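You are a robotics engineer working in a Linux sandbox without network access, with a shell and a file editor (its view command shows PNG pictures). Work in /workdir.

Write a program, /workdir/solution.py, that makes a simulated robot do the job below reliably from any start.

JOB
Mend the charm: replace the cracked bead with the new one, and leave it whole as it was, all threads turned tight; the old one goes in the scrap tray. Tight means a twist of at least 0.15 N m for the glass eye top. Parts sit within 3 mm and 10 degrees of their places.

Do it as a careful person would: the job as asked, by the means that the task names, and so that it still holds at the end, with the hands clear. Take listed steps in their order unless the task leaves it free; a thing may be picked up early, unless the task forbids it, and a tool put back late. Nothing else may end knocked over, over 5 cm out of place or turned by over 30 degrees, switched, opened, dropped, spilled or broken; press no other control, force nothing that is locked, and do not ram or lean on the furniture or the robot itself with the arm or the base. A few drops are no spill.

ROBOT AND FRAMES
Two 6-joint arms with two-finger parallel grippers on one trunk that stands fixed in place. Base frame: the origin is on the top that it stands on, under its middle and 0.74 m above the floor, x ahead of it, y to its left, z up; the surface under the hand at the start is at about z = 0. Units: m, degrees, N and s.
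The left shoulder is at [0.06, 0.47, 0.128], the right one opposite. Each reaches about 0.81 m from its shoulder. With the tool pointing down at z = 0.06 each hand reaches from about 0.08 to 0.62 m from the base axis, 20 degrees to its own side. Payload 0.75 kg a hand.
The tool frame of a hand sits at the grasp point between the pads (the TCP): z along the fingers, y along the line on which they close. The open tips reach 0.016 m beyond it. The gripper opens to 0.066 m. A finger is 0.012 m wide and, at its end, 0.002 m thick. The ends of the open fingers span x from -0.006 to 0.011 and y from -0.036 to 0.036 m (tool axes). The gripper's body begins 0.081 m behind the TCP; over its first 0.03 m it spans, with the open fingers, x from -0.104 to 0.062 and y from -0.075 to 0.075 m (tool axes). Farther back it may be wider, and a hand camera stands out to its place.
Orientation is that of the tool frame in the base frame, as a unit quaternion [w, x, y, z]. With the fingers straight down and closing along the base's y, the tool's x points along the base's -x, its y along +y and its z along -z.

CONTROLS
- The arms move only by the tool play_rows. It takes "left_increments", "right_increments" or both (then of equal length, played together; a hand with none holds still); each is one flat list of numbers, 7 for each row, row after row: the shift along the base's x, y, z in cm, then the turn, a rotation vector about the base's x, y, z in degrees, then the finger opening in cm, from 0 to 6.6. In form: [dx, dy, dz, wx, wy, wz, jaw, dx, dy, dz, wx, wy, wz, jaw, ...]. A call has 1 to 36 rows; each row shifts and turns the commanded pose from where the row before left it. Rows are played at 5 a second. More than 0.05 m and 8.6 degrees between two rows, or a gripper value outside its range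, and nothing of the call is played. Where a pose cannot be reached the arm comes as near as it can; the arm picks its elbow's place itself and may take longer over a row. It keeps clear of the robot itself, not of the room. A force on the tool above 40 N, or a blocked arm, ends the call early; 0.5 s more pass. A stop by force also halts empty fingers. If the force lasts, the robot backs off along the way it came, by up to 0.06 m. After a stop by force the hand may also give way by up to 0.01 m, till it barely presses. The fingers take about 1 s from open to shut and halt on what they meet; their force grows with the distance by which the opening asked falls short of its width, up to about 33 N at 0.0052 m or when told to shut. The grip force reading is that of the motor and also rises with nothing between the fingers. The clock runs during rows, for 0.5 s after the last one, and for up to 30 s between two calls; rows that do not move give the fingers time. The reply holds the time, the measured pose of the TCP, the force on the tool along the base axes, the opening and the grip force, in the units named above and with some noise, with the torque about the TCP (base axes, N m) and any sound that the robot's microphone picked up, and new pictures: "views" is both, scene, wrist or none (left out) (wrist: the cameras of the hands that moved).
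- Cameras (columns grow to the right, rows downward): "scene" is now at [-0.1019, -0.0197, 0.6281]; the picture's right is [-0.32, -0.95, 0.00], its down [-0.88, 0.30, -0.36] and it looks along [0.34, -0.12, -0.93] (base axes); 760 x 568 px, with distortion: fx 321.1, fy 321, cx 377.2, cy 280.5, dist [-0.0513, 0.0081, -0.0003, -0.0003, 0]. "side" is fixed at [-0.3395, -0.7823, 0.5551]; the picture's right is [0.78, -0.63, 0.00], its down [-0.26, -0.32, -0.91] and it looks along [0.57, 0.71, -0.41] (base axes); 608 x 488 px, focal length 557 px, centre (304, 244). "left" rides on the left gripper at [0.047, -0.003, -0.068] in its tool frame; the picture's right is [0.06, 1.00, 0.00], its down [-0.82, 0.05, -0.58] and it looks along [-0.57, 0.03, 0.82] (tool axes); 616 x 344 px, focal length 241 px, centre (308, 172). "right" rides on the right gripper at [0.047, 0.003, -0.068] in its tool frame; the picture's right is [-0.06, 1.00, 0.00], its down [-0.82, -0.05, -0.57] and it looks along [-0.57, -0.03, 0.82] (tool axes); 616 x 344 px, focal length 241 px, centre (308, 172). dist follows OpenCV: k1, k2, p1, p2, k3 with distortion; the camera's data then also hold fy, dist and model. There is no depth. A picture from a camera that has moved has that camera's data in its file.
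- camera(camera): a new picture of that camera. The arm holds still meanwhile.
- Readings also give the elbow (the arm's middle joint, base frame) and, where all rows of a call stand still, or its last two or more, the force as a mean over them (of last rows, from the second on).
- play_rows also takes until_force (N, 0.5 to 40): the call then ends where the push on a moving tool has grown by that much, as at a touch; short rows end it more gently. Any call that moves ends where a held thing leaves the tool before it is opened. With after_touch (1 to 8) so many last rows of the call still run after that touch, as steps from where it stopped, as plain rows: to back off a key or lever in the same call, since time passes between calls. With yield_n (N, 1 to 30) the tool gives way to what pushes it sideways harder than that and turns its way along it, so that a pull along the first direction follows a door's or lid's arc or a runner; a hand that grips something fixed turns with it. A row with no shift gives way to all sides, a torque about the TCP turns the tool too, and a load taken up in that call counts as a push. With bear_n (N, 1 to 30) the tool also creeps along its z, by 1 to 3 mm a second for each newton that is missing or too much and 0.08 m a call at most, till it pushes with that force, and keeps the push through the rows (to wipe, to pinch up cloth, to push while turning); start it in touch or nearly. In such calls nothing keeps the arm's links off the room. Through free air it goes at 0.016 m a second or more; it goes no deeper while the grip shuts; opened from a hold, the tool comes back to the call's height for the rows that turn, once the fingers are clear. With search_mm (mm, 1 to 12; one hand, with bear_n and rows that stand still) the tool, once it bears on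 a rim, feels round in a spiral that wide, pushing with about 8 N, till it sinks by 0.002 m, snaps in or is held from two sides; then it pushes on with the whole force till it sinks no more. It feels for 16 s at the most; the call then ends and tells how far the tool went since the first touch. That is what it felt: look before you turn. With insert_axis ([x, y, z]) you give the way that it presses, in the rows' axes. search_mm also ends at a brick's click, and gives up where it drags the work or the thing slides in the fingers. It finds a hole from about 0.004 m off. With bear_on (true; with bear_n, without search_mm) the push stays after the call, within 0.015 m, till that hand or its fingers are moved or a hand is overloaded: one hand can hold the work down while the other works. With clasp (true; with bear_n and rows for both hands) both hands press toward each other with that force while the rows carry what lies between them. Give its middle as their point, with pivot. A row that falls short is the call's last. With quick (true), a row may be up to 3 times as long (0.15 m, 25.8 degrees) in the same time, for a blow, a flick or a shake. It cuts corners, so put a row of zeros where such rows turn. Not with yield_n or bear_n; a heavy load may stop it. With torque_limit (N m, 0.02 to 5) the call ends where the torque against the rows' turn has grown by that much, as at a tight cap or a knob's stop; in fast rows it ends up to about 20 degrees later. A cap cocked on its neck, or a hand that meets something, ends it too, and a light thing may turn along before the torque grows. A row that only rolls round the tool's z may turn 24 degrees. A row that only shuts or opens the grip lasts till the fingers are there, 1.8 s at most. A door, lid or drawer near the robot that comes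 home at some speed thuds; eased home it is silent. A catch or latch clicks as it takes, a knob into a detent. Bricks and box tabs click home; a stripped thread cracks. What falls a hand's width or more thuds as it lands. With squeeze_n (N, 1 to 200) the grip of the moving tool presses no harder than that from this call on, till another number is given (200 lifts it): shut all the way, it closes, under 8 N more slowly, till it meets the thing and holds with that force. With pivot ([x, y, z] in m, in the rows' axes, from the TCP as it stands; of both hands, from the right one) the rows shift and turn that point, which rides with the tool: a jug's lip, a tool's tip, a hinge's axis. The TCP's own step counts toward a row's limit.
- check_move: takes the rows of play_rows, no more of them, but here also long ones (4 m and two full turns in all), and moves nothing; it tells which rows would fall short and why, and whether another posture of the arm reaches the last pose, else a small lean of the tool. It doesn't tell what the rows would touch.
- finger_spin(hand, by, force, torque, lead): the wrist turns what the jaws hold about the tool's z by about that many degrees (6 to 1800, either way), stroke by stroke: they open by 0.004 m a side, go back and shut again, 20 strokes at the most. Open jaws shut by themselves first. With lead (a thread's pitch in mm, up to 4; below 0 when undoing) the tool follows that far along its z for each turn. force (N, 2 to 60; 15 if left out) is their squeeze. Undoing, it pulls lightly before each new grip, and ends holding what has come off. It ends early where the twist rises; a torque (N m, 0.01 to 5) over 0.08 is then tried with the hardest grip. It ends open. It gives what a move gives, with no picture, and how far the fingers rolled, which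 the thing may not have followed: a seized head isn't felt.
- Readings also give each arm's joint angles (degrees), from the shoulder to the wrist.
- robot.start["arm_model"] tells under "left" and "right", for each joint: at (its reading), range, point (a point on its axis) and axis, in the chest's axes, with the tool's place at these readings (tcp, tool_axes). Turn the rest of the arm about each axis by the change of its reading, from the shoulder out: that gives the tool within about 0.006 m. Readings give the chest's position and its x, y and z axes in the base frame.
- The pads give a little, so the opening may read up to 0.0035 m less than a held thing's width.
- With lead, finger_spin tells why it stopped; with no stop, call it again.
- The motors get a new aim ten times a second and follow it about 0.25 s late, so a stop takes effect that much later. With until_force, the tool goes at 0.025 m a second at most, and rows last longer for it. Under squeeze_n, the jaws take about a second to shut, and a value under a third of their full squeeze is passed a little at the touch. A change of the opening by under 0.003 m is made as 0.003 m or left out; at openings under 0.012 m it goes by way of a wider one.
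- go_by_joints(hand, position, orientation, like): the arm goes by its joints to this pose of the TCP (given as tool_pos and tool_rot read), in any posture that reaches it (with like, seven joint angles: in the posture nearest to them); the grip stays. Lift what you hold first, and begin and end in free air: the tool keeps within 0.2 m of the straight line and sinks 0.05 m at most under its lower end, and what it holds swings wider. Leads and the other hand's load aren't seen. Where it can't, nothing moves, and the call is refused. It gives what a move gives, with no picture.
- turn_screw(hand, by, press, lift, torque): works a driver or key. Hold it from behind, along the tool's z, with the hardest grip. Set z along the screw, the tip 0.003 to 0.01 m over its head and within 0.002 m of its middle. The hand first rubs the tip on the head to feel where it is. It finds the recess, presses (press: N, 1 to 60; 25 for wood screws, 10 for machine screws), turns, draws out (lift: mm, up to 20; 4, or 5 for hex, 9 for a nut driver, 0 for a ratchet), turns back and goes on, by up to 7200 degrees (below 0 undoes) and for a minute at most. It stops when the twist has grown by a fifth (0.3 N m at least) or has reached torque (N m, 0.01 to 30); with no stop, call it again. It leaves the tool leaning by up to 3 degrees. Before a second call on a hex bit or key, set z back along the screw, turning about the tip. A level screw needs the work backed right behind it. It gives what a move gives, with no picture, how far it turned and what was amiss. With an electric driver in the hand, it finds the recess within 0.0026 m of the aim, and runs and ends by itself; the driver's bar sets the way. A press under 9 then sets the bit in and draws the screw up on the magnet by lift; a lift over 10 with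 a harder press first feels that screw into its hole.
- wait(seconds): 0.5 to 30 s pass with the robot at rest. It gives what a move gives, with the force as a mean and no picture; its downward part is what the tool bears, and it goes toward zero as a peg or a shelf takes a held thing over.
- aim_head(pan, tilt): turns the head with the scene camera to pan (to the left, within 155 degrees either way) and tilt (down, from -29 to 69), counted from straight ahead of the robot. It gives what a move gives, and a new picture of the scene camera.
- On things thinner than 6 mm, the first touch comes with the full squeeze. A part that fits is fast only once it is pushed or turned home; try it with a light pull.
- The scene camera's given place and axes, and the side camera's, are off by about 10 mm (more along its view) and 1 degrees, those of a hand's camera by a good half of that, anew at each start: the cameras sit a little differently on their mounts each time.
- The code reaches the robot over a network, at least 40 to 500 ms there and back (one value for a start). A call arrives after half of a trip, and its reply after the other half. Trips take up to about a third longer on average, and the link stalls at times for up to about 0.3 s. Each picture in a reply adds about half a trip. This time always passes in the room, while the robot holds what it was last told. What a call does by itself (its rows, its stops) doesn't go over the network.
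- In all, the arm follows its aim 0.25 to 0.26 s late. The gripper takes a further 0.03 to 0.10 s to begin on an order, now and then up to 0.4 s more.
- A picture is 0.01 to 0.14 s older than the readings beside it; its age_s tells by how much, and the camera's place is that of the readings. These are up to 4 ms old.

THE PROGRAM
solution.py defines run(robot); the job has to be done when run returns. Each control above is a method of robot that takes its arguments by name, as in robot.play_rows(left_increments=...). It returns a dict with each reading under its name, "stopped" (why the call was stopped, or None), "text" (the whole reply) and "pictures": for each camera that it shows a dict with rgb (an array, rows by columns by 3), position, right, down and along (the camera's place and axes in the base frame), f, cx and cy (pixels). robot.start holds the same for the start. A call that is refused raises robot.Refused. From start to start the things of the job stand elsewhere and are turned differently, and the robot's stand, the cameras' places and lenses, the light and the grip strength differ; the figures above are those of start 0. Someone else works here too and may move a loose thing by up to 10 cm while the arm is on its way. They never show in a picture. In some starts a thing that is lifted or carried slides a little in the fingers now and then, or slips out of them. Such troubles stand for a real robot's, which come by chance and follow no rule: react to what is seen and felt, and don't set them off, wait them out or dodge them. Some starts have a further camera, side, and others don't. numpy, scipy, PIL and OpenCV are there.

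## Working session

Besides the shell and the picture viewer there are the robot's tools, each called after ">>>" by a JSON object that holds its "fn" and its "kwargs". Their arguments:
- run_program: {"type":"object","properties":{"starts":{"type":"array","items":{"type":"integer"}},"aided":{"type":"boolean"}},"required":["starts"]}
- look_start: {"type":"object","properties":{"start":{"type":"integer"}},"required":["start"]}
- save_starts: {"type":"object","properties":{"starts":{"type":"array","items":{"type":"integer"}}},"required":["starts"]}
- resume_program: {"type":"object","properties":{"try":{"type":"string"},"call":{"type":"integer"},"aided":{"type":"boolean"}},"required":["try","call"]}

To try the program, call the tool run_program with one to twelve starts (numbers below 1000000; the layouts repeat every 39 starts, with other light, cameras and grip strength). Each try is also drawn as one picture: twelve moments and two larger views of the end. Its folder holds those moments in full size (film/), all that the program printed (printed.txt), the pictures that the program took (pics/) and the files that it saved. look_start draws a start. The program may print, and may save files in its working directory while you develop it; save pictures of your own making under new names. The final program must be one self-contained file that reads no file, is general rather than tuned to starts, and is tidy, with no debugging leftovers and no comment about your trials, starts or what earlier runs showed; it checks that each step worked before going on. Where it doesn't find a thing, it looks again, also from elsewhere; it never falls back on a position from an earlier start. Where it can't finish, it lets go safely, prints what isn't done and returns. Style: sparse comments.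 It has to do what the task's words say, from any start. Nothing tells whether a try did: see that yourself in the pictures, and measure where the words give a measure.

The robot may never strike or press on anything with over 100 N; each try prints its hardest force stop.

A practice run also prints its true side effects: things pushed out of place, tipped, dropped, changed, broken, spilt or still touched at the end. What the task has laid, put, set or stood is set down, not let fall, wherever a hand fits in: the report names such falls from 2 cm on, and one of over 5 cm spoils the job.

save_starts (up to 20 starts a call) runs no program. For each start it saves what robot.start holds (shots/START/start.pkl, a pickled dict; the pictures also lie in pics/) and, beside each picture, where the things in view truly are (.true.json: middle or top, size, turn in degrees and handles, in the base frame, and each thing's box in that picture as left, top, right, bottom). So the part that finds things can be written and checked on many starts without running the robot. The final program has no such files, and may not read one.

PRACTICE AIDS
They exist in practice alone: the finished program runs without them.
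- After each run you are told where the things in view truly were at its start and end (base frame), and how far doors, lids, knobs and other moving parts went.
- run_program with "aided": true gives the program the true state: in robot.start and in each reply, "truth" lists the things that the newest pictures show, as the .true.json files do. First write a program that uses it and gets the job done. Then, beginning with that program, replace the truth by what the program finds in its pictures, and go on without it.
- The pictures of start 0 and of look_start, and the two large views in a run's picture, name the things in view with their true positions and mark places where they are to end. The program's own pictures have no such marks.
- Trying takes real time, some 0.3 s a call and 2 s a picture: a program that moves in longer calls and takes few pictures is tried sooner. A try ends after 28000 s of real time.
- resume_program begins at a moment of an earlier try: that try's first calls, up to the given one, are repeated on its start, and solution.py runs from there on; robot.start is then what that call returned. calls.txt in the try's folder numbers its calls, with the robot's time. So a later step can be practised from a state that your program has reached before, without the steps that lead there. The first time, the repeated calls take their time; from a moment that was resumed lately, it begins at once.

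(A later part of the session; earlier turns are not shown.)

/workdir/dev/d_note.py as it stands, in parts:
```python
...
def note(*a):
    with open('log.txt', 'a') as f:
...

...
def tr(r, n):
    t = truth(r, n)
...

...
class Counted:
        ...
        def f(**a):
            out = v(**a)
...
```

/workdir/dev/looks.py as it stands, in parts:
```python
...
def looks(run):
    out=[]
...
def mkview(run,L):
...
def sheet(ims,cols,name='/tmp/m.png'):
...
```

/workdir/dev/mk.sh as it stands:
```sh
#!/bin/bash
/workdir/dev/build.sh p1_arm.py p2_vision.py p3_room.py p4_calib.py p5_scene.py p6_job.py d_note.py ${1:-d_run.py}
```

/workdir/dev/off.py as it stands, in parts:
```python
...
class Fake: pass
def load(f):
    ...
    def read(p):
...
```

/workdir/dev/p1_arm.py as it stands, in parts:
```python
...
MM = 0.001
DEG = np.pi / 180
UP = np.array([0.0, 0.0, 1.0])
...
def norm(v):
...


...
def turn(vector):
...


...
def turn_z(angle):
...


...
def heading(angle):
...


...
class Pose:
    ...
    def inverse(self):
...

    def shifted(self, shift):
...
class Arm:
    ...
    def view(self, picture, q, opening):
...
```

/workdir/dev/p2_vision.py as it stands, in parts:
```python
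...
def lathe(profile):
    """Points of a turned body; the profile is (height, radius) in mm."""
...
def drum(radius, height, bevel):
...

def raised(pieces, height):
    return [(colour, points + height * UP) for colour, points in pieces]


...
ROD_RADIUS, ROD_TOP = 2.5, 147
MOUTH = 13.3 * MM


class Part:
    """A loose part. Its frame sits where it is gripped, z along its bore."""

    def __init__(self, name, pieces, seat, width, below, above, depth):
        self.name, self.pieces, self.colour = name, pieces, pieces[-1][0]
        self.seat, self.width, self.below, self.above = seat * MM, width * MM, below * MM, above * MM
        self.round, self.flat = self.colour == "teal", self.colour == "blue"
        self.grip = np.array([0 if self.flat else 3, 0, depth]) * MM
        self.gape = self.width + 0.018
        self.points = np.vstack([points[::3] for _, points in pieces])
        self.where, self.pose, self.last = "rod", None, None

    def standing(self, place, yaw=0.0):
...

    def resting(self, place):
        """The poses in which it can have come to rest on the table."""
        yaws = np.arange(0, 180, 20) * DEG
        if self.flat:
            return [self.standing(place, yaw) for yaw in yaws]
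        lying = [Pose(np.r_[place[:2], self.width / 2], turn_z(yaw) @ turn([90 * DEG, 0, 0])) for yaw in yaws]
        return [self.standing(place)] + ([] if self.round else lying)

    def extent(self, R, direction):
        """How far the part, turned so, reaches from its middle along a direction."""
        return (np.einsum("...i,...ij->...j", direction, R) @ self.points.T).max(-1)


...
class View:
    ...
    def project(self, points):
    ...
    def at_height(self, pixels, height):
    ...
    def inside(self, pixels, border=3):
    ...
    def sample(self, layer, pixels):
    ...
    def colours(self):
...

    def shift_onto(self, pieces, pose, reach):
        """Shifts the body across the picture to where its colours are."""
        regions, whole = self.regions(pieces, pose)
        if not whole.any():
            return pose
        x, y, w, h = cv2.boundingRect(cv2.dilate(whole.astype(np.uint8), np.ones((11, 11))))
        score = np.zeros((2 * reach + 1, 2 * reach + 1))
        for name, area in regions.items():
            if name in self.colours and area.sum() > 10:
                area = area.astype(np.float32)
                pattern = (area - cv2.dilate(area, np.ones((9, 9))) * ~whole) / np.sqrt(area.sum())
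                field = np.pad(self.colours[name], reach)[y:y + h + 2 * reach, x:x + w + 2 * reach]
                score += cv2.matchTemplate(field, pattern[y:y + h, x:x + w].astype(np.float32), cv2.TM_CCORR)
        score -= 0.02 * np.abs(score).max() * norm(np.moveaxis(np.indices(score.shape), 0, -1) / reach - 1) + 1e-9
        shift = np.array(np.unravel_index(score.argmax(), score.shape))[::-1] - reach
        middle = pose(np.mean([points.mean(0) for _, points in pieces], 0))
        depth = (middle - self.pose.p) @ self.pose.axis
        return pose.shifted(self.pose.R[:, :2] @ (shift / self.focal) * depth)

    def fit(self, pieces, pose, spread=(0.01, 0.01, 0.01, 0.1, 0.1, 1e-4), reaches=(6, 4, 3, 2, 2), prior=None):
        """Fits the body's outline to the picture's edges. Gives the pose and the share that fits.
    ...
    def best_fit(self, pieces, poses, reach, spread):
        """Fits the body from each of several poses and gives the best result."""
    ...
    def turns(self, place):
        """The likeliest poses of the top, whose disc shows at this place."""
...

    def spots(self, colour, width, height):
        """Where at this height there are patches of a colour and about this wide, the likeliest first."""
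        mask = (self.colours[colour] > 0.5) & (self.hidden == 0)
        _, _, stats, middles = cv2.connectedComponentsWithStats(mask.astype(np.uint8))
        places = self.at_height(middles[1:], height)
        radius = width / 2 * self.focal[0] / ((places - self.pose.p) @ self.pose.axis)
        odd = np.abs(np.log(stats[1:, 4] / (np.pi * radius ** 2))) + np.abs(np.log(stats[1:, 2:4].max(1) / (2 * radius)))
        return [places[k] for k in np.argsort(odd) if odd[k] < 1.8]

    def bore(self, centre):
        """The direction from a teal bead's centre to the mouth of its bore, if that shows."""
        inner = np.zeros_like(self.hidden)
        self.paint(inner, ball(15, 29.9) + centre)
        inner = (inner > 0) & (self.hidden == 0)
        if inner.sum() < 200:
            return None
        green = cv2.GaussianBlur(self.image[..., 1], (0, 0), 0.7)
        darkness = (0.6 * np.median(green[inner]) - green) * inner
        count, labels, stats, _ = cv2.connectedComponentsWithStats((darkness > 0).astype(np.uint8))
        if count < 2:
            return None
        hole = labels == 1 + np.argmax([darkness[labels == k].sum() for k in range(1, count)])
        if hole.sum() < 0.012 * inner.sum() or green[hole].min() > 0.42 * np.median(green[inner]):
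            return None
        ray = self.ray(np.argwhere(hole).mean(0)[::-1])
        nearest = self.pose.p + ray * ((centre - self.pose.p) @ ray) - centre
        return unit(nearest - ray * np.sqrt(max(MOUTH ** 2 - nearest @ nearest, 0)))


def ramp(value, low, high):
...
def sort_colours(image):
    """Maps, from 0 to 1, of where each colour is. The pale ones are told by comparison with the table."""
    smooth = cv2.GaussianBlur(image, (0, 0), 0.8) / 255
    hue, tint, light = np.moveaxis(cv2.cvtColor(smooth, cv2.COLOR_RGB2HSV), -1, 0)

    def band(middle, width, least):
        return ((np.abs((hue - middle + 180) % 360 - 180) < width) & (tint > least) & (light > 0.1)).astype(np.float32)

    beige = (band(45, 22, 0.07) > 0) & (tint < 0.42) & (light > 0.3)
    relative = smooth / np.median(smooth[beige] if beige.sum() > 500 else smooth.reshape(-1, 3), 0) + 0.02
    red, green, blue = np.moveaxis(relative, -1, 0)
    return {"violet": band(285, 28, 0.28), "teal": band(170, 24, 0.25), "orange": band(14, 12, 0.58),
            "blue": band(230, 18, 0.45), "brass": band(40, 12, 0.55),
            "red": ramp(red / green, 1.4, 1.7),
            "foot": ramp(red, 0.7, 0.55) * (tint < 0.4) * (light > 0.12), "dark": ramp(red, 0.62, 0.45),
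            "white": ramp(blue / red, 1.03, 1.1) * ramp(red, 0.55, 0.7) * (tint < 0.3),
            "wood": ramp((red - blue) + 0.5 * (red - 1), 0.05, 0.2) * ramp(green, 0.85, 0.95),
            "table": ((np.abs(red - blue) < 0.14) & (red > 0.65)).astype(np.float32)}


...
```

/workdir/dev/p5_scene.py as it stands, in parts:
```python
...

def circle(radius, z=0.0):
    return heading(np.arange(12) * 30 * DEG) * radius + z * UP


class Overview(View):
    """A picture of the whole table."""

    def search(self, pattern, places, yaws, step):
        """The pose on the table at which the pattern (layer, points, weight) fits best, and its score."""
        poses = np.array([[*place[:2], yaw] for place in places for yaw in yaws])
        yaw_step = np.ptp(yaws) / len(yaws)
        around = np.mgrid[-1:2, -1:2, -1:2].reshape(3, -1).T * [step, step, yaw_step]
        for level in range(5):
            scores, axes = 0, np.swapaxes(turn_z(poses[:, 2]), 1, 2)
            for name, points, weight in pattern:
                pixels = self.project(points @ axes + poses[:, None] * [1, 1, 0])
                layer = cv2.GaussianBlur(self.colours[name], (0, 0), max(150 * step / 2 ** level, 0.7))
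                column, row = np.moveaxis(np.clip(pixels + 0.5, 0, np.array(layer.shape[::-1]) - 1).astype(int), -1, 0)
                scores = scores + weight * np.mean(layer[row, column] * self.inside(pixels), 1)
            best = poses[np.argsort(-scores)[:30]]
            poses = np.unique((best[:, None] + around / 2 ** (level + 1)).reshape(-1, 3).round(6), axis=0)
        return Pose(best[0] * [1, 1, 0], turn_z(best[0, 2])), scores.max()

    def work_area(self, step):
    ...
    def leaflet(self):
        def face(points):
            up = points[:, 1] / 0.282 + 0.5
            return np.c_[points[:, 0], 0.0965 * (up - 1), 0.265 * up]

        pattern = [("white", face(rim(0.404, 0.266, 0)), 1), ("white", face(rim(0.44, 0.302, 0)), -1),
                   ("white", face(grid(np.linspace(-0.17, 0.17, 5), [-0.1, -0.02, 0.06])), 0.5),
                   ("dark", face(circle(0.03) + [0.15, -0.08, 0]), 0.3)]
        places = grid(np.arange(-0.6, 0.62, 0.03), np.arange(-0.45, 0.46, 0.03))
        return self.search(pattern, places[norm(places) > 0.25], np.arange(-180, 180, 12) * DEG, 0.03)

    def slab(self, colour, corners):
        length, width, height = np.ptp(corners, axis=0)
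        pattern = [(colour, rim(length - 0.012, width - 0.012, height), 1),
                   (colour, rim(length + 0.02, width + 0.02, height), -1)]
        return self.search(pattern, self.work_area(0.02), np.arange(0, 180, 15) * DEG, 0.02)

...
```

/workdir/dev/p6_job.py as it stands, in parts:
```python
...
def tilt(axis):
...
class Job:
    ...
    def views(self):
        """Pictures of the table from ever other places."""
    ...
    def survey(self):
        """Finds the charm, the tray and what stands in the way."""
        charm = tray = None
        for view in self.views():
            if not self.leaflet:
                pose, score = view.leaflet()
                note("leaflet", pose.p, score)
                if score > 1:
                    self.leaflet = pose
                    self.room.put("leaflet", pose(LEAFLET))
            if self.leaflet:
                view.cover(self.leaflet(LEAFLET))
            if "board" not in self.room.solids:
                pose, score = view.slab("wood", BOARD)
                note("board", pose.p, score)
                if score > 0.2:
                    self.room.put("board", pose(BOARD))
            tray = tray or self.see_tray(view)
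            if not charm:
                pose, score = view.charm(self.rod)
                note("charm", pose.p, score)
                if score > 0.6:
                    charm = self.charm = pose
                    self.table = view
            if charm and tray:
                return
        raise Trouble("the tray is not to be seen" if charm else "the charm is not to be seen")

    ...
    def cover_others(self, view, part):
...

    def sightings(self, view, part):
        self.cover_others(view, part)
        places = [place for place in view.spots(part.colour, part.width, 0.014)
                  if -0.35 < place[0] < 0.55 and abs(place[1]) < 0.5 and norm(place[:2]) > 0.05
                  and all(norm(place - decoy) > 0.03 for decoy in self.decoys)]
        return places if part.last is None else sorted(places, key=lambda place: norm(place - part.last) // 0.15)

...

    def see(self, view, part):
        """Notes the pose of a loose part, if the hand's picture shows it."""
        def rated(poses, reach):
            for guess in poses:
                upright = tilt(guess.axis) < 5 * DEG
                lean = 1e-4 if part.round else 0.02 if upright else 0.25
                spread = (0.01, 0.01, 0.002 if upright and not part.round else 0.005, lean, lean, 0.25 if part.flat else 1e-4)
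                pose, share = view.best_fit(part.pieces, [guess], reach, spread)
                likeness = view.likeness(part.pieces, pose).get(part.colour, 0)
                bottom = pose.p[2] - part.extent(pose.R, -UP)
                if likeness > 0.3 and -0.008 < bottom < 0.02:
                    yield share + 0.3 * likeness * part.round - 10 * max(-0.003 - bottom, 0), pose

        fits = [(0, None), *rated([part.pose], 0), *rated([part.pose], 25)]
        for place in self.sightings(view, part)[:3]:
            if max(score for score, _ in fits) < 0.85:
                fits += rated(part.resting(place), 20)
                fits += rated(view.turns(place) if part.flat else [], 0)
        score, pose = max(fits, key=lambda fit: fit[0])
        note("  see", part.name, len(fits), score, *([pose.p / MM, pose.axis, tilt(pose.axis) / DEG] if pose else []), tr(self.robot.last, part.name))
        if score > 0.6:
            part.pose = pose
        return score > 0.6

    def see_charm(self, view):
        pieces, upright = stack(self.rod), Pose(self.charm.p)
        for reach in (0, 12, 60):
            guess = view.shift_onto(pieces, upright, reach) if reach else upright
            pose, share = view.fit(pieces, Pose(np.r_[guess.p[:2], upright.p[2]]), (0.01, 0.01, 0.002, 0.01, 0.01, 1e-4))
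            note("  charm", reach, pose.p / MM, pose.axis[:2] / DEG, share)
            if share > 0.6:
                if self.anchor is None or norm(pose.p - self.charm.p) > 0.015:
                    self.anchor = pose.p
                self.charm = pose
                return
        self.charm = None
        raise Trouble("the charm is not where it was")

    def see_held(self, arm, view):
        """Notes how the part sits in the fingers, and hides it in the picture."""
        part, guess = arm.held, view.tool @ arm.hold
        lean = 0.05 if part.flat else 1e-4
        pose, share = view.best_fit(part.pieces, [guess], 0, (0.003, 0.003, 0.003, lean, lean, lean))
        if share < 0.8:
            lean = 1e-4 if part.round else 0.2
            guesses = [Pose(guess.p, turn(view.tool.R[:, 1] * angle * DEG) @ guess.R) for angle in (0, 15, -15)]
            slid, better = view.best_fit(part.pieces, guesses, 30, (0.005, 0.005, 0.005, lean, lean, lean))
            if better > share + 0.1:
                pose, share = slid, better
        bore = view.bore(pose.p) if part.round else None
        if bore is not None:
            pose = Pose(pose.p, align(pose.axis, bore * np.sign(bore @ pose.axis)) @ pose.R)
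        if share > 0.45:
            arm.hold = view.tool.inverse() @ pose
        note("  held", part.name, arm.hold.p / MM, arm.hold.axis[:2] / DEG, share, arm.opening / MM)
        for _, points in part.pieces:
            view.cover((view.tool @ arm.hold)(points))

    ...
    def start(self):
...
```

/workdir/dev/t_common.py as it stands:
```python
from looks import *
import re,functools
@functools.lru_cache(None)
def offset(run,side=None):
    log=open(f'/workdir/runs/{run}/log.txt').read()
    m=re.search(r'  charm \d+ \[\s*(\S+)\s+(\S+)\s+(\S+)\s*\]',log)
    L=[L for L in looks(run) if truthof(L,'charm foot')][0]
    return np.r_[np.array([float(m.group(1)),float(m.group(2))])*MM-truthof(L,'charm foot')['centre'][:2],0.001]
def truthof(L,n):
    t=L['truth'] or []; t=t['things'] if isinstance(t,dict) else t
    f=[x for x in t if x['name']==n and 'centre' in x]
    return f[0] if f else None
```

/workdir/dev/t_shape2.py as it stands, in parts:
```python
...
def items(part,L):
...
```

```bash
cd /workdir && python3 - <<'E'
p='dev/p2_vision.py'; s=open(p).read()
s=s.replace('''"orange": band(14, 12, 0.58),
''','''"blue": band(230, 18, 0.45),
''').replace('''            "blue": band(230, 18, 0.45), "brass": band(40, 12, 0.55),
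''','''            "orange": band(14, 12, 0.58) * ramp(green / blue, 1.06, 1.16), "brass": band(40, 12, 0.55),
''')
s=s.replace('''        self.round, self.flat = self.colour == "teal", self.colour == "blue"
''','''        self.round, self.flat, self.pale = (self.colour == colour for colour in ("teal", "blue", "white"))
        self.details = SPACER_DETAILS if self.pale else pieces
''')
s=s.replace('''MOUTH = 13.3 * MM
''','''MOUTH = 13.3 * MM
# The spacer's wall has the table's shade, so its caps and its bore are looked for too.
SPACER_DETAILS = [(colour, lathe(profile) * [1, 1, side]) for side in (1, -1) for colour, profile in (
    ("bore", [(4.6, 3.1), (6.1, 0)]), ("white", [(3.6, 12), (6, 9.6)]))] + [("wall", drum(12, 12, 2.4) * [1, 1, 0.99])]
''')
s=s.replace('''    def shift_onto(self''','''    def evidence(self, part, pose):
        """How clearly the part stands out from what is round it, from 0 to 1."""
        regions, whole = self.regions(part.details, pose)
        area = regions[part.colour]
        around = (cv2.dilate(whole.astype(np.uint8), np.ones((11, 11))) > whole) & (self.hidden == 0)
        if area.sum() < 25 or not around.any():
            return 0.0
        contrast = self.colours[part.colour][area].mean() - self.colours[part.colour][around].mean()
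        if part.pale and regions["bore"].sum() > 5:
            light = self.image.max(2)
            return 0.5 * contrast + 0.5 * ramp(np.median(light[regions["bore"]]) / np.median(light[area]), 0.85, 0.6)
        return contrast

    def shift_onto(self''')
open(p,'w').write(s)

p='dev/p6_job.py'; s=open(p).read()
a=s.index('    def see(self, view, part):'); b=s.index('    def see_charm(')
s=s[:a]+'''    def see(self, view, part):
        """Notes the pose of a loose part, if the hand's picture shows it."""
        def rated(poses, reach, loose=False):
            for guess in poses:
                upright = tilt(guess.axis) < 5 * DEG and not loose
                lean = 1e-4 if part.round else 0.02 if upright else 0.25
                spread = (0.01, 0.01, 0.002 if upright and not part.round else 0.005, lean, lean, 0.25 if part.flat else 1e-4)
                pose, share = view.best_fit(part.details, [guess], reach, spread)
                evidence = view.evidence(part, pose)
                bottom = pose.p[2] - part.extent(pose.R, -UP)
                if evidence > 0.3 and share > 0.5 and -0.008 < bottom < 0.025:
                    odd = 0.15 * (not upright) + 0.15 * (norm(pose.p - part.pose.p) > 0.015) + 10 * max(-0.003 - bottom, 0)
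                    yield share + 0.5 * evidence - odd * (not part.round), pose

        def best():
            return max(fits, key=lambda fit: fit[0])

        self.cover_others(view, part)
        fits = [(0, None), *rated([part.pose], 0), *rated([part.pose], 25)]
        for place in self.sightings(view, part)[:4] if best()[0] < 1.1 else []:
            fits += rated(part.resting(place)[0], 20)
        for place in self.sightings(view, part)[:3] if best()[0] < 1.1 else []:
            fits += rated(view.turns(place) if part.flat else part.resting(place)[1], 0 if part.flat else 20, True)
        score, pose = best()
        note("  see", part.name, len(fits), score, *([pose.p / MM, pose.axis, tilt(pose.axis) / DEG] if pose else []), tr(self.robot.last, part.name))
        if score > 0.8:
            part.pose = pose
        return score > 0.8

'''+s[b:]
s=s.replace('''        self.cover_others(view, part)
        places = [place for place in view.spots''','''        places = [place for place in view.spots''')
s=s.replace('''        for view in self.views():
            places = self.sightings(view, part)''','''        for view in self.views():
            self.cover_others(view, part)
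            places = self.sightings(view, part)''')
s=s.replace("pose, share = view.best_fit(part.pieces, [guess], 0, (0.003,","pose, share = view.best_fit(part.details, [guess], 0, (0.003,")
s=s.replace("slid, better = view.best_fit(part.pieces, guesses, 30,","slid, better = view.best_fit(part.details, guesses, 30,")
open(p,'w').write(s)

p='dev/p2_vision.py'; s=open(p).read()
a=s.index('    def resting(self, place):'); b=s.index('    def extent(')
s=s[:a]+'''    def resting(self, place):
        """The upright and the other poses in which it can have come to rest."""
        yaws = np.arange(0, 180, 20) * DEG
        upright = [self.standing(place, yaw) for yaw in (yaws if self.flat else [0])]
        lying = [Pose(np.r_[place[:2], self.width / 2], turn_z(yaw) @ turn([90 * DEG, 0, 0])) for yaw in yaws]
        return upright, [] if self.round else upright + lying

'''+s[b:]
open(p,'w').write(s)

p='dev/p5_scene.py'; s=open(p).read()
s=s.replace('''                scores = scores + weight * np.mean(layer[row, column] * self.inside(pixels), 1)
''','''                seen = self.inside(pixels) & (self.hidden[row, column] == 0)
                scores = scores + weight * np.sum(layer[row, column] * seen, 1) / np.maximum(seen.sum(1), least * len(points))
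''').replace("def search(self, pattern, places, yaws, step):","def search(self, pattern, places, yaws, step, least=1.0):")
s=s.replace('''        return self.search(pattern, self.work_area(0.02), np.arange(0, 180, 15) * DEG, 0.02)''','''        return self.search(pattern, self.work_area(0.02), np.arange(0, 180, 15) * DEG, 0.02, 0.4)''')
open(p,'w').write(s)
E
dev/mk.sh
cat > dev/t_see.py <<'E'
import sys,glob,json,time; sys.path.insert(0,'/workdir/dev')
from t_common import *
S.note=lambda *a:None; S.tr=lambda *a:None
class F: last=None
names=sys.argv[2].split(','); rng=np.random.default_rng(0)
def tpose(run,L,part):
    T=truthof(L,part.name)
    if not T: return None,None
    p=np.array(T['centre'])+offset(run)
    if part.flat: p=p+[0,0,0.0075]
    return Pose(p,turn_z(T['yaw']*DEG)),T
for run in sorted(glob.glob('/workdir/runs/'+sys.argv[1])):
    run=run.split('/')[-1]
    r=F(); r.start=pickle.load(open('/workdir/shots/%d/start.pkl'%(int(run.split('start')[1])%39),'rb'))
    job=Job(r); res={}
    for L in looks(run):
        Ft=truthof(L,'charm foot')
        if Ft: job.charm=Pose((np.array(Ft['centre'])+offset(run))*[1,1,0])
        Lf=truthof(L,'leaflet')
        if Lf: job.leaflet=Pose((np.array(Lf['centre'])+offset(run))*[1,1,0],turn_z(Lf['yaw']*DEG))
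        if not job.charm: continue
        job.rod=[]
        for part in job.parts:
            P,T=tpose(run,L,part)
            part.where='table' if T and T['centre'][2]<0.04 and L['held']!=part.name else 'rod'
            if part.where=='table': part.pose=P
        for part in job.parts:
            if part.name.split()[0] not in names or part.where!='table': continue
            P,T=tpose(run,L,part); arm,v=mkview(run,L)
            px=v.project(P.p); d=norm(P.p-v.pose.p)
            loc=v.tool.inverse()(P.p)
            if not (abs(loc[1])<0.03 and -0.05<loc[0]<0.03 and loc[2]<0.22): continue
            if not v.inside(px,15) or v.hidden[int(px[1]),int(px[0])]: continue
            for mode,err in (('near',0.004),('far',0.06)):
                arm,v=mkview(run,L)
                part.pose=P.shifted(heading(rng.uniform(0,6.3))*err); t=time.time()
                ok=job.see(v,part); e=(part.pose.p-P.p)/MM
                good=ok and norm(e[:2])<12 and (part.round or abs(tilt(part.pose.axis)/DEG-T['tilt'])<12)
                res.setdefault((part.name,mode),[]).append((good,time.time()-t))
                if not good: print('  BAD',run,L['n'],part.name,mode,ok,e,'tilt %.0f/%s'%(tilt(part.pose.axis)/DEG,T['tilt']),loc/MM)
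            part.pose=P
    print(run,{k[0][:4]+k[1]:'%d/%d %.1fs'%(sum(a for a,_ in v),len(v),np.mean([t for _,t in v])) for k,v in res.items()})
E
python3 dev/t_see.py '017_*' white,carnelian,glass,new,cracked 2>&1 | cut -c1-250
```

```text
  BAD 017_start0 165 glass eye top far False [-7.7 59.5  0. ] tilt 0/0 [ 3.1  0.2 60.4]
  BAD 017_start0 243 new bead far False [58.7 12.6  0. ] tilt 0/0 [ 7.8 10.6  6.3]
017_start0 {'glasnear': '1/1 0.1s', 'glasfar': '0/1 0.0s', 'carnnear': '1/1 0.0s', 'carnfar': '1/1 0.1s', 'whitnear': '6/6 0.1s', 'whitfar': '6/6 0.1s', 'new near': '4/4 0.0s', 'new far': '3/4 0.1s'}
  BAD 017_start1 162 glass eye top far False [-44.9  39.8   0. ] tilt 0/0 [ 4.5  3.6 57. ]
  BAD 017_start1 238 new bead near False [ 3.7 -1.6  0. ] tilt 0/101 [-3.2  2.3 59.5]
  BAD 017_start1 238 new bead far False [-37.9  46.5   0. ] tilt 0/101 [-3.2  2.3 59.5]
  BAD 017_start1 240 new bead near False [-3.6 -1.8  0. ] tilt 0/101 [-3.8  4.9 12.9]
  BAD 017_start1 240 new bead far False [-26.5  53.8   0. ] tilt 0/101 [-3.8  4.9 12.9]
017_start1 {'glasnear': '1/1 0.2s', 'glasfar': '0/1 0.3s', 'carnnear': '1/1 0.0s', 'carnfar': '1/1 0.0s', 'whitnear': '42/42 0.1s', 'whitfar': '42/42 0.1s', 'new near': '8/10 0.0s', 'new far': '8/10 0.0s'}
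  BAD 017_start17 165 glass eye top far False [-55.5 -22.8   0. ] tilt 0/0 [-1.4  3.2 50.6]
  BAD 017_start17 201 carnelian bead near False [ 1.7 -3.6  0. ] tilt 0/0 [ 5.4 -3.6 41. ]
  BAD 017_start17 201 carnelian bead far False [-41.6 -43.3   0. ] tilt 0/0 [ 5.4 -3.6 41. ]
  BAD 017_start17 214 white spacer near False [ 3.9 -1.   0. ] tilt 0/0 [ 9.1 -0.5 34. ]
  BAD 017_start17 214 white spacer far False [-41.2  43.6   0. ] tilt 0/0 [ 9.1 -0.5 34. ]
  BAD 017_start17 214 carnelian bead near False [-3.8 -1.3  0. ] tilt 0/0 [11.7 -0.8 52.9]
  BAD 017_start17 214 carnelian bead far False [-49.5 -33.9   0. ] tilt 0/0 [11.7 -0.8 52.9]
017_start17 {'glasnear': '1/1 0.2s', 'glasfar': '0/1 0.2s', 'carnnear': '1/3 0.1s', 'carnfar': '1/3 0.1s', 'whitnear': '0/1 0.3s', 'whitfar': '0/1 0.2s'}
  BAD 017_start34 168 glass eye top far False [36.5 47.6  0. ] tilt 0/0 [ 1.5 -4.2 58.1]
  BAD 017_start34 193 carnelian bead near True [  1.9 -13.4  -0.7] tilt 0/0 [12.2  5.3 63. ]
  BAD 017_start34 193 carnelian bead far True [  1.9 -13.4  -0.7] tilt 0/0 [12.2  5.3 63. ]
  BAD 017_start34 244 new bead far True [11.   8.8 -0.8] tilt 0/36 [ -5.5  10.7 114.5]
  BAD 017_start34 247 new bead near True [10.3  8.4  0.4] tilt 0/36 [ 8.3  1.6 61.3]
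  BAD 017_start34 247 new bead far True [11.4  8.9 -0.9] tilt 0/36 [ 8.3  1.6 61.3]
  BAD 017_start34 249 new bead near True [10.   8.2  0.8] tilt 0/36 [ 5.1  2.4 60.4]
  BAD 017_start34 249 new bead far True [11.2  8.7 -0.6] tilt 0/36 [ 5.1  2.4 60.4]
  BAD 017_start34 251 new bead near True [11.1  8.2  0.5] tilt 0/36 [ 1.6  6.8 61.4]
  BAD 017_start34 251 new bead far True [11.6  9.  -1. ] tilt 0/36 [ 1.6  6.8 61.4]
  BAD 017_start34 255 new bead near True [12.7  9.4 -3. ] tilt 0/36 [-14.9  -6.5  58.3]
  BAD 017_start34 255 new bead far True [12.7  9.4 -3.1] tilt 0/36 [-14.9  -6.5  58.3]
  BAD 017_start34 259 new bead near True [12.1 10.4 -0.2] tilt 0/36 [ -2.7 -17.3  51.6]
  BAD 017_start34 259 new bead far True [12.  10.5 -0.3] tilt 0/36 [ -2.7 -17.3  51.6]
  BAD 017_start34 261 new bead near True [12.7 10.7 -0.4] tilt 0/36 [ -3.1 -14.8   1.4]
  BAD 017_start34 261 new bead far True [12.7 10.7 -0.4] tilt 0/36 [ -3.1 -14.8   1.4]
  BAD 017_start34 357 white spacer far False [29.7 52.1  0. ] tilt 0/0 [10.   2.4 12.5]
  BAD 017_start34 412 white spacer far False [20.1 56.5  0. ] tilt 0/0 [ 4.9  4.5 67. ]
  BAD 017_start34 415 white spacer far False [-47.7 -36.4   0. ] tilt 0/0 [-11.9   5.1 118.7]
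  BAD 017_start34 424 white spacer far False [53.9 26.4  0. ] tilt 0/0 [-4.9 -0.5 61.6]
017_start34 {'glasnear': '1/1 0.2s', 'glasfar': '0/1 0.3s', 'carnnear': '0/1 0.1s', 'carnfar': '0/1 0.1s', 'whitnear': '20/20 0.1s', 'whitfar': '16/20 0.3s', 'new near': '6/12 0.0s', 'new far': '5/12 0.0s'}
  BAD 017_start35 155 glass eye top near False [1.8 3.6 0. ] tilt 0/0 [ 2.5  1.4 58.2]
  BAD 017_start35 155 glass eye top far False [-46.   38.5   0. ] tilt 0/0 [ 2.5  1.4 58.2]
  BAD 017_start35 304 glass eye top far False [ 22.2 -55.7   0. ] tilt 0/0 [10.6 11.  30.2]
  BAD 017_start35 313 glass eye top far False [ 58.6 -12.9   0. ] tilt 0/1 [ 9.7 28.5 37. ]
  BAD 017_start35 333 white spacer far False [-59.6   6.6   0. ] tilt 0/0 [-15.8   5.6 115.7]
  BAD 017_start35 336 glass eye top far False [-47.5 -36.6   0. ] tilt 0/0 [ 7.1 14.2 28.5]
017_start35 {'glasnear': '5/6 0.2s', 'glasfar': '2/6 0.2s', 'carnnear': '1/1 0.0s', 'carnfar': '1/1 0.1s', 'whitnear': '3/3 0.1s', 'whitfar': '2/3 0.2s', 'new near': '9/9 0.0s', 'new far': '9/9 0.0s'}
  BAD 017_start5 161 glass eye top far False [ 31.3 -51.2   0. ] tilt 0/0 [-1.3 -0.6 57. ]
017_start5 {'glasnear': '1/1 0.2s', 'glasfar': '0/1 0.2s', 'carnnear': '1/1 0.0s', 'carnfar': '1/1 0.0s', 'whitnear': '1/1 0.1s', 'whitfar': '1/1 0.1s', 'cracnear': '6/6 0.1s', 'cracfar': '6/6 0.1s'}
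  BAD 017_start6 158 glass eye top far False [45.5 39.1  0. ] tilt 0/0 [ 2.6 -2.7 55.5]
017_start6 {'glasnear': '1/1 0.3s', 'glasfar': '0/1 0.2s', 'carnnear': '1/1 0.1s', 'carnfar': '1/1 0.2s', 'whitnear': '1/1 0.1s', 'whitfar': '1/1 0.1s', 'cracnear': '4/4 0.0s', 'cracfar': '4/4 0.0s'}
  BAD 017_start8 158 glass eye top far False [  2.1 -60.    0. ] tilt 0/0 [ 2.1 -3.6 58.6]
  BAD 017_start8 271 white spacer far False [ 27.6 -53.3   0. ] tilt 0/0 [ 6.3 -1.  12.6]
  BAD 017_start8 316 white spacer far False [-35.7  48.2   0. ] tilt 0/0 [ 7.1 -0.6 13. ]
  BAD 017_start8 357 white spacer far False [51.4 30.9  0. ] tilt 0/0 [12.7  3.8 68. ]
  BAD 017_start8 366 white spacer far False [-29.2  52.4   0. ] tilt 0/0 [ 5.7  0.6 14.5]
  BAD 017_start8 388 white spacer far False [-56.  -21.5   0. ] tilt 0/0 [ 4.2 -0.7 13. ]
  BAD 017_start8 395 white spacer far False [-35.9 -48.    0. ] tilt 0/0 [ 5.4  1.6 14.4]
  BAD 017_start8 402 white spacer near False [-3.2  2.4  0. ] tilt 0/0 [ 4.8  0.9 13.1]
  BAD 017_start8 402 white spacer far False [60. -2.  0.] tilt 0/0 [ 4.8  0.9 13.1]
  BAD 017_start8 409 white spacer far False [-23.3  55.3   0. ] tilt 0/0 [ 4.4 -0.5 12.2]
017_start8 {'glasnear': '1/1 0.2s', 'glasfar': '0/1 0.2s', 'carnnear': '1/1 0.0s', 'carnfar': '1/1 0.1s', 'whitnear': '31/32 0.1s', 'whitfar': '24/32 0.2s', 'new near': '4/4 0.0s', 'new far': '4/4 0.1s'}
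```

```bash
cd /workdir && cat > dev/crop.py <<'E'
import sys; sys.path.insert(0,'/workdir/dev')
from t_common import *
ims=[]
for a in sys.argv[1:]:
    run,n,*col=a.split(':')
    L=[L for L in looks(run) if L['n']==int(n)][0]
    arm,v=mkview(run,L); im=v.image.astype(np.uint8)[:230,158:458].copy()
    cv2.putText(im,f"{run[9:]} {n}",(5,15),0,0.5,(255,0,0),1); ims.append(im)
    if col: ims.append(np.repeat((v.colours[col[0]]*255*(1-0.5*v.hidden)).astype(np.uint8)[:230,158:458,None],3,2))
sheet(ims,min(6,len(ims)))
E
python3 dev/crop.py 017_start1:238:teal 017_start35:155:blue 017_start8:402:white 017_start8:357:white 017_start34:415:white 017_start35:333:white;  grep -v "^   lower" runs/017_start1/log.txt | cut -c1-170 | awk '/== call 2[23]/{f=1} f' | head -40
```

```text
== call 225 clock 346.20 [('crac', 'tray'), ('new ', 'table'), ('whit', 'table'), ('carn', 'table'), ('glas', 'table')]
  see new bead 3 1.27 [ -24.  -231.6   13.8] [-0. -0.  1.] 0.00 ([-0.017, -0.233, 0.016], 100.0, 101)
  see new bead 3 1.17 [ -23.6 -231.1   15.3] [-0. -0.  1.] 0.00 ([-0.017, -0.233, 0.016], 100.0, 101)
bore 0 0 None
  see new bead 3 1.20 [ -23.  -231.2   13.8] [-0. -0.  1.] 0.00 ([-0.017, -0.233, 0.016], 100.0, 101)
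bore 90 0 None
  see new bead 3 1.26 [ -24.1 -231.1   14.8] [-0. -0.  1.] 0.00 ([-0.017, -0.233, 0.016], 100.0, 101)
bore -90 0 (array([1. , 0.1, 0.1]), np.float64(85.4678886724668))
grasp new bead right 3.41 44.00
  see new bead 3 1.12 [ -20.9 -227.8   17.6] [1.  0.1 0.1] 85.47 ([-0.017, -0.233, 0.016], 100.0, 101)
  see new bead 3 1.17 [ -20.6 -227.7   17. ] [1.  0.1 0.1] 85.47 ([-0.017, -0.233, 0.016], 100.0, 101)
grip new bead 29.70 [0.8 3.  0.2]
  held new bead [3.8 0.  9.5] [34.3  1.3] 1.00 29.70
== call 244 clock 381.90 [('crac', 'tray'), ('new ', 'hand'), ('whit', 'table'), ('carn', 'table'), ('glas', 'table')]
park new bead right [ -53.7 -119.8   19.8] 36.78 0.07
   !! call 245 play_rows stopped in row 11 (right hand): the held thing left the tool; the commanded pose is now the measured one ['heard: thud']
stop clock: 384.8
left_tool_pos: [0.2808, 0.4783, 0.3251]
left_tool_rot: [-0.001, -0.032, 0.999, 0.016]
left_contact_force: [0.2, 0.2, -1.5]
left_ft_torque: [-0.04, -0.09, 0.0]
left_opening: 0.0385
left_finger_force: 0.1
left_joint angles: [-0.4, -23.0, 0.0, 94.1, -2.0, 109.1, 2.5]
left_elbow: [-0.0022,  stopped in row 11 (right hand): the held thing left the tool; the commanded pose is now the measured one
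TROUBLE the new bead has slipped out of the fingers at call 246
== call 249 clock 391.50 [('crac', 'tray'), ('new ', 'table'), ('whit', 'table'), ('carn', 'table'), ('glas', 'table')]
find new bead [array([ -18.8, -244.7,   14. ])]
== call 251 clock 398.30 [('crac', 'tray'), ('new ', 'table'), ('whit', 'table'), ('carn', 'table'), ('glas', 'table')]
  see new bead 3 1.28 [ -21.7 -242.3   14.6] [-0.  0.  1.] 0.00 ([-0.014, -0.243, 0.016], -29.0, 36)
  see new bead 3 1.26 [ -21.2 -241.6   15.7] [-0.  0.  1.] 0.00 ([-0.014, -0.243, 0.016], -29.0, 36)
bore 0 0 (array([-0.6,  0.3,  0.8]), np.float64(38.524388494468845))
grasp new bead right 0.20 38.00
  see new bead 3 1.25 [ -20.4 -243.4   13.7] [-0.6  0.3  0.8] 38.52 ([-0.014, -0.243, 0.016], -29.0, 36)
  see new bead 3 1.28 [ -21.2 -242.    15.2] [-0.6  0.3  0.8] 38.52 ([-0.014, -0.243, 0.016], -29.0, 36)
grip new bead 30.40 [-0.2  0.  -0.1]
  held new bead [ 2.7 -0.   8.2] [2.7 5.4] 0.90 30.40
== call 263 clock 417.20 [('crac', 'tray'), ('new ', 'hand'), ('whit', 'table'), ('carn', 'table'), ('glas', 'table')]
  held new bead [ 2.3 -0.   8.3] [0.7 5.5] 0.97 30.10
  charm 0 [118.6 -46.9   2.2] [0.2 0.2] 0.82
```

View /tmp/m.png

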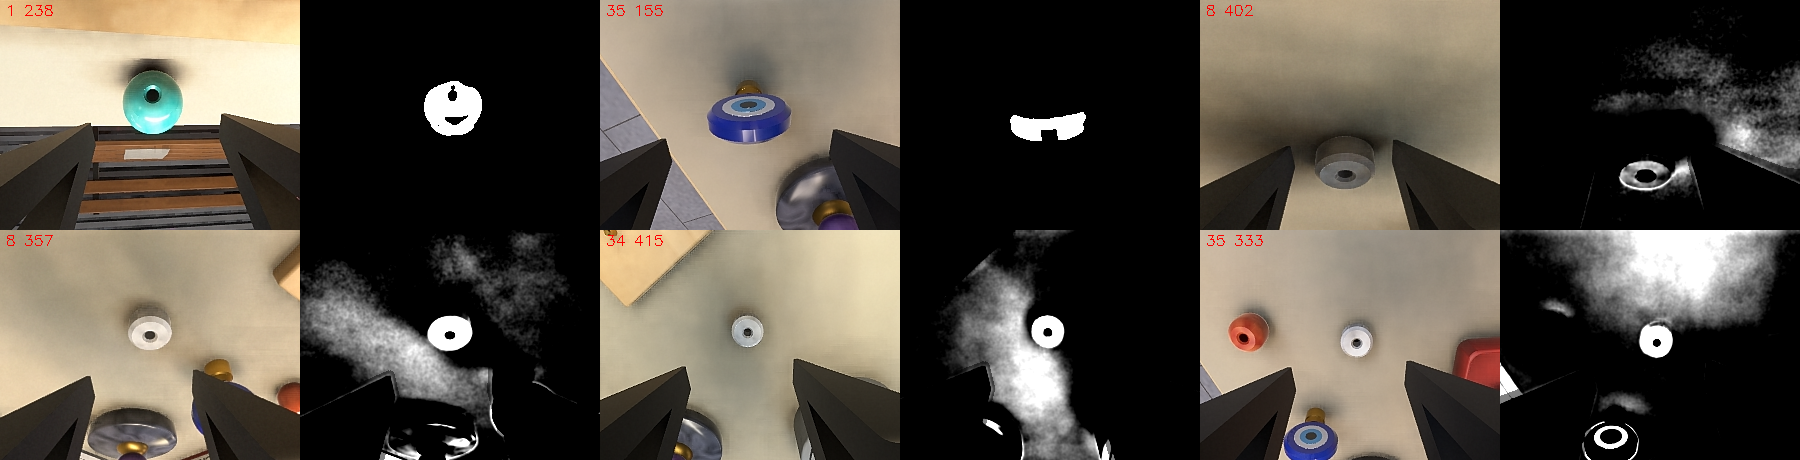

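```bash
cd /workdir && python3 - <<'E'
p='dev/p2_vision.py'; s=open(p).read()
a=s.index('    def spots(self'); b=s.index('    def bore(self')
s=s[:a]+'''    def spots(self, colour, width, height):
        """Where at this height there are patches of a colour and about this wide, the likeliest first."""
        layer, found, places = self.colours[colour], [], []
        for level in (0.2, 0.4, 0.6, 0.8):
            _, _, stats, middles = cv2.connectedComponentsWithStats((layer * (self.hidden == 0) > level).astype(np.uint8))
            spots = self.at_height(middles[1:], height)
            radius = width / 2 * self.focal[0] / ((spots - self.pose.p) @ self.pose.axis)
            odd = np.abs(np.log(stats[1:, 4] / (np.pi * radius ** 2))) + np.abs(np.log(stats[1:, 2:4].max(1) / (2 * radius)))
            for k in np.flatnonzero(odd < 1.8):
                inner, outer = (self.sample(layer, middles[k + 1] + circle(far * radius[k])[None, :, :2]) for far in (0.55, 1.6))
                found.append((odd[k] + 3 * (outer.mean() - inner.mean()), spots[k]))
        for _, spot in sorted(found, key=lambda item: item[0]):
            if all(norm(spot - place) > width / 2 for place in places):
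                places.append(spot)
        return places

'''+s[b:]
s=s.replace('''def raised(pieces''','''def circle(radius, z=0.0):
    return heading(np.arange(12) * 30 * DEG) * radius + z * UP


def raised(pieces''')
s=s.replace('''        return contrast

''','''        return min(contrast * (2 if part.flat else 1), 1)

''')
s=s.replace('''"white": ramp(blue / red, 1.03, 1.1) * ramp(red, 0.55, 0.7) * (tint < 0.3),''','''"paper": ramp(blue / red, 1.03, 1.1) * pale, "white": ramp(blue / red, 1.02, 1.22) * pale,''')
s=s.replace('''    red, green, blue = np.moveaxis(relative, -1, 0)
''','''    red, green, blue = np.moveaxis(relative, -1, 0)
    pale = ramp(red, 0.55, 0.7) * (tint < 0.3)
''')
open(p,'w').write(s)
p='dev/p5_scene.py'; s=open(p).read()
s=s.replace('''def circle(radius, z=0.0):
    return heading(np.arange(12) * 30 * DEG) * radius + z * UP


''','').replace('("white", face','("paper", face')
open(p,'w').write(s)
p='dev/p6_job.py'; s=open(p).read()
s=s.replace('''    def sightings(self, view, part):
        places = [place for place in view.spots(part.colour, part.width, 0.014)''','''    def sightings(self, view, part, height=0.014):
        places = [place for place in view.spots(part.colour, part.width, height)''')
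s=s.replace('''        for place in self.sightings(view, part)[:4] if''','''        for place in self.sightings(view, part, max(part.below, 0.012))[:4] if''')
s=s.replace('''        return places if part.last is None else''','''        if part.pale:
            rated = [(view.evidence(part, part.standing(place)), place) for place in places]
            places = [place for evidence, place in sorted(rated, key=lambda item: -item[0]) if evidence > 0.2]
        return places if part.last is None else''')
open(p,'w').write(s)
E
dev/mk.sh
python3 dev/t_see.py '017_*' white,glass 2>&1 | cut -c1-250
cat > dev/t_head.py <<'E'
import sys,glob,json,time; sys.path.insert(0,'/workdir/dev')
from t_common import *
from PIL import Image
S.note=lambda *a:None; S.tr=lambda *a:None
class F: last=None
def load(f):
    j=json.load(open(f[:-4]+'.json')); j['rgb']=np.array(Image.open(f).convert('RGB')); return j
for run in sorted(glob.glob('/workdir/runs/'+sys.argv[1])):
    files=sorted(glob.glob(run+'/pics/*_scene.png')); run=run.split('/')[-1]
    if int(files[-1].split('/')[-1][:3])<20: continue
    r=F(); r.start=pickle.load(open('/workdir/shots/%d/start.pkl'%(int(run.split('start')[1])%39),'rb'))
    job=Job(r); job.rod=[]; TT={}
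    for L in looks(run):
        for n in ['charm foot','leaflet']+[p.name for p in job.parts]:
            if truthof(L,n): TT[n]=truthof(L,n)
    P=lambda n: Pose(TT[n]['centre'],turn_z(TT[n]['yaw']*DEG))
    job.charm=Pose(P('charm foot').p*[1,1,0]); job.leaflet=Pose(P('leaflet').p*[1,1,0],P('leaflet').R)
    for p in job.parts: p.where='table'; p.pose=P(p.name)
    for part in job.parts:
        v=Overview(load(files[-1])); job.cover_others(v,part)
        print(run,files[-1][-13:],part.name,part.pose.p/MM,[('%.0f'%(norm((p-part.pose.p)[:2])/MM),'%.2f'%v.evidence(part,part.standing(p))) for p in job.sightings(v,part)])
E
python3 dev/t_head.py '017_*'
```

```text
  BAD 017_start0 165 glass eye top far False [-7.7 59.5  0. ] tilt 0/0 [ 3.1  0.2 60.4]
017_start0 {'glasnear': '1/1 0.1s', 'glasfar': '0/1 0.0s', 'whitnear': '6/6 0.1s', 'whitfar': '6/6 0.2s'}
  BAD 017_start1 340 white spacer far False [-37.9  46.5   0. ] tilt 0/0 [ 0.9  3.4 10.7]
  BAD 017_start1 364 white spacer far False [-42.5 -42.4   0. ] tilt 0/0 [ 0.3  2.9 12.6]
  BAD 017_start1 386 white spacer far False [35.1 48.7  0. ] tilt 0/0 [ 2.6  2.  14.4]
  BAD 017_start1 408 white spacer far False [-52.2 -29.5   0. ] tilt 0/0 [ 1.6  3.3 12.8]
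  BAD 017_start1 431 white spacer far False [ 54.2 -25.7   0. ] tilt 0/0 [ 1.7  4.4 10.5]
  BAD 017_start1 454 white spacer far False [-58.2  14.5   0. ] tilt 0/0 [ 3.3  4.2 13.5]
  BAD 017_start1 475 white spacer far False [ 55. -24.   0.] tilt 0/0 [ 1.2  0.5 13.3]
  BAD 017_start1 497 white spacer far False [ 58.1 -15.    0. ] tilt 0/0 [ 1.7  2.  13.3]
017_start1 {'glasnear': '1/1 0.1s', 'glasfar': '1/1 0.3s', 'whitnear': '42/42 0.1s', 'whitfar': '34/42 0.3s'}
  BAD 017_start17 214 white spacer near False [ 1.3 -3.8  0. ] tilt 0/0 [ 9.1 -0.5 34. ]
  BAD 017_start17 214 white spacer far False [ 53.6 -26.9   0. ] tilt 0/0 [ 9.1 -0.5 34. ]
017_start17 {'glasnear': '1/1 0.1s', 'glasfar': '1/1 0.3s', 'whitnear': '0/1 0.4s', 'whitfar': '0/1 0.4s'}
  BAD 017_start34 357 white spacer far False [-54.5  25.1   0. ] tilt 0/0 [10.   2.4 12.5]
  BAD 017_start34 371 white spacer far False [-55.3 -23.4   0. ] tilt 0/0 [11.3  2.8 61.6]
  BAD 017_start34 399 white spacer far False [-41.6 -43.3   0. ] tilt 0/0 [ 6.1  2.4 11.9]
017_start34 {'glasnear': '1/1 0.1s', 'glasfar': '1/1 0.3s', 'whitnear': '20/20 0.1s', 'whitfar': '17/20 0.2s'}
017_start35 {'glasnear': '6/6 0.1s', 'glasfar': '6/6 0.2s', 'whitnear': '3/3 0.1s', 'whitfar': '3/3 0.2s'}
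017_start5 {'glasnear': '1/1 0.1s', 'glasfar': '1/1 0.3s', 'whitnear': '1/1 0.1s', 'whitfar': '1/1 0.1s'}
017_start6 {'glasnear': '1/1 0.1s', 'glasfar': '1/1 0.3s', 'whitnear': '1/1 0.1s', 'whitfar': '1/1 0.1s'}
  BAD 017_start8 158 glass eye top far False [24.4 54.8  0. ] tilt 0/0 [ 2.1 -3.6 58.6]
  BAD 017_start8 388 white spacer far False [  6.8 -59.6   0. ] tilt 0/0 [ 4.2 -0.7 13. ]
  BAD 017_start8 402 white spacer near False [-0.9 -3.9  0. ] tilt 0/0 [ 4.8  0.9 13.1]
  BAD 017_start8 402 white spacer far False [-58.3  14.3   0. ] tilt 0/0 [ 4.8  0.9 13.1]
  BAD 017_start8 409 white spacer far False [ 22.2 -55.7   0. ] tilt 0/0 [ 4.4 -0.5 12.2]
017_start8 {'glasnear': '1/1 0.1s', 'glasfar': '0/1 0.3s', 'whitnear': '31/32 0.1s', 'whitfar': '29/32 0.2s'}
017_start0 041_scene.png cracked bead [159. 180.  19.] [('529', '0.87')]
017_start0 041_scene.png new bead [135.  21.  86.] [('369', '0.87')]
017_start0 041_scene.png white spacer [-64. 171.   6.] [('303', '0.45'), ('236', '0.25')]
017_start0 041_scene.png carnelian bead [  7. 199.  12.] [('167', '0.18'), ('154', '0.09'), ('132', '0.07')]
017_start0 041_scene.png glass eye top [ 39. 130.  30.] [('214', '0.16')]
017_start1 290_scene.png cracked bead [127. 160.  19.] [('445', '0.82'), ('9', '0.68')]
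017_start1 290_scene.png new bead [128. -49.  86.] [('261', '0.82')]
017_start1 290_scene.png white spacer [ -41. -119.    6.] [('272', '0.34')]
017_start1 290_scene.png carnelian bead [ 322. -125.   13.] [('13', '0.71'), ('368', '0.13'), ('312', '0.05')]
017_start1 290_scene.png glass eye top [ 231. -156.   30.] []
017_start17 335_scene.png cracked bead [239. 118. 113.] [('648', '0.67')]
017_start17 335_scene.png new bead [124.   1.  15.] [('23', '0.85'), ('614', '0.67')]
017_start17 335_scene.png white spacer [236. 320.  32.] [('228', '0.29'), ('30', '0.26')]
017_start17 335_scene.png carnelian bead [234. 321.  13.] [('23', '0.26')]
017_start17 335_scene.png glass eye top [-26. 209.  30.] [('17', '0.39')]
017_start34 042_scene.png cracked bead [142. 163.  19.] [('484', '0.65')]
017_start34 042_scene.png new bead [169.   0.  86.] [('327', '0.65')]
017_start34 042_scene.png white spacer [  79. -106.   55.] [('214', '0.31'), ('121', '0.27')]
017_start34 042_scene.png carnelian bead [275.  99.  13.] [('172', '0.17'), ('200', '0.16')]
017_start34 042_scene.png glass eye top [233. -94.  30.] [('106', '0.12')]
017_start35 375_scene.png cracked bead [   2. -160.   19.] [('6', '0.70')]
017_start35 375_scene.png new bead [138. -76.  86.] []
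017_start35 375_scene.png white spacer [ 108. -247.    6.] [('5', '0.46')]
017_start35 375_scene.png carnelian bead [ 179. -276.   13.] [('4', '0.75'), ('188', '0.19'), ('163', '0.14'), ('204', '0.18'), ('236', '0.13')]
017_start35 375_scene.png glass eye top [ 164. -185.   30.] []
017_start5 351_scene.png cracked bead [129. 194. 103.] []
017_start5 351_scene.png new bead [190. -98.  15.] [('16', '0.81')]
017_start5 351_scene.png white spacer [ 264. -238.    6.] [('15', '0.26'), ('141', '0.20')]
017_start5 351_scene.png carnelian bead [ 191. -195.   13.] [('15', '0.70'), ('457', '0.21'), ('391', '0.14'), ('446', '0.08'), ('415', '0.10'), ('330', '0.08')]
017_start5 351_scene.png glass eye top [ 265. -147.   30.] []
017_start6 412_scene.png cracked bead [208. 183. 105.] []
017_start6 412_scene.png new bead [  -6. -342.   16.] [('23', '0.83')]
017_start6 412_scene.png white spacer [ 239. -224.    6.] [('282', '0.31'), ('22', '0.25'), ('687', '0.24')]
017_start6 412_scene.png carnelian bead [ 114. -104.   13.] [('23', '0.67'), ('385', '0.20'), ('268', '0.06')]
017_start6 412_scene.png glass eye top [ 270. -147.   30.] []
017_start8 353_scene.png cracked bead [206. -12.  19.] [('23', '0.69'), ('241', '0.45')]
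017_start8 353_scene.png new bead [ 259. -170.   86.] [('68', '0.90')]
017_start8 353_scene.png white spacer [ 319. -423.    6.] [('198', '0.26')]
017_start8 353_scene.png carnelian bead [ 110. -157.   13.] [('25', '0.69')]
017_start8 353_scene.png glass eye top [ 152. -217.   30.] []
```

```bash
cd /workdir && cat >> dev/t_head.py <<'E'
ims=[]
for run,k,pl in [('017_start5',351,[.264,-.238,.006]),('017_start6',412,[.239,-.224,.006]),('017_start35',375,[.108,-.247,.006])]:
    v=Overview(load(f'/workdir/runs/{run}/pics/{k}_scene.png')); x,y=v.project(np.array(pl)).astype(int)
    sl=np.s_[max(y-50,0):max(y-50,0)+130,x-130:x+40]
    for im in (v.image.astype(np.uint8), np.dstack([v.colours['white'],v.colours['orange'],v.colours['blue']])*255):
        ims.append(cv2.resize(im.astype(np.uint8)[sl],None,fx=3,fy=3,interpolation=cv2.INTER_CUBIC))
sheet(ims[0::2]+ims[1::2],3)
E
python3 dev/t_head.py 'none'
```

```text
(no output)
```

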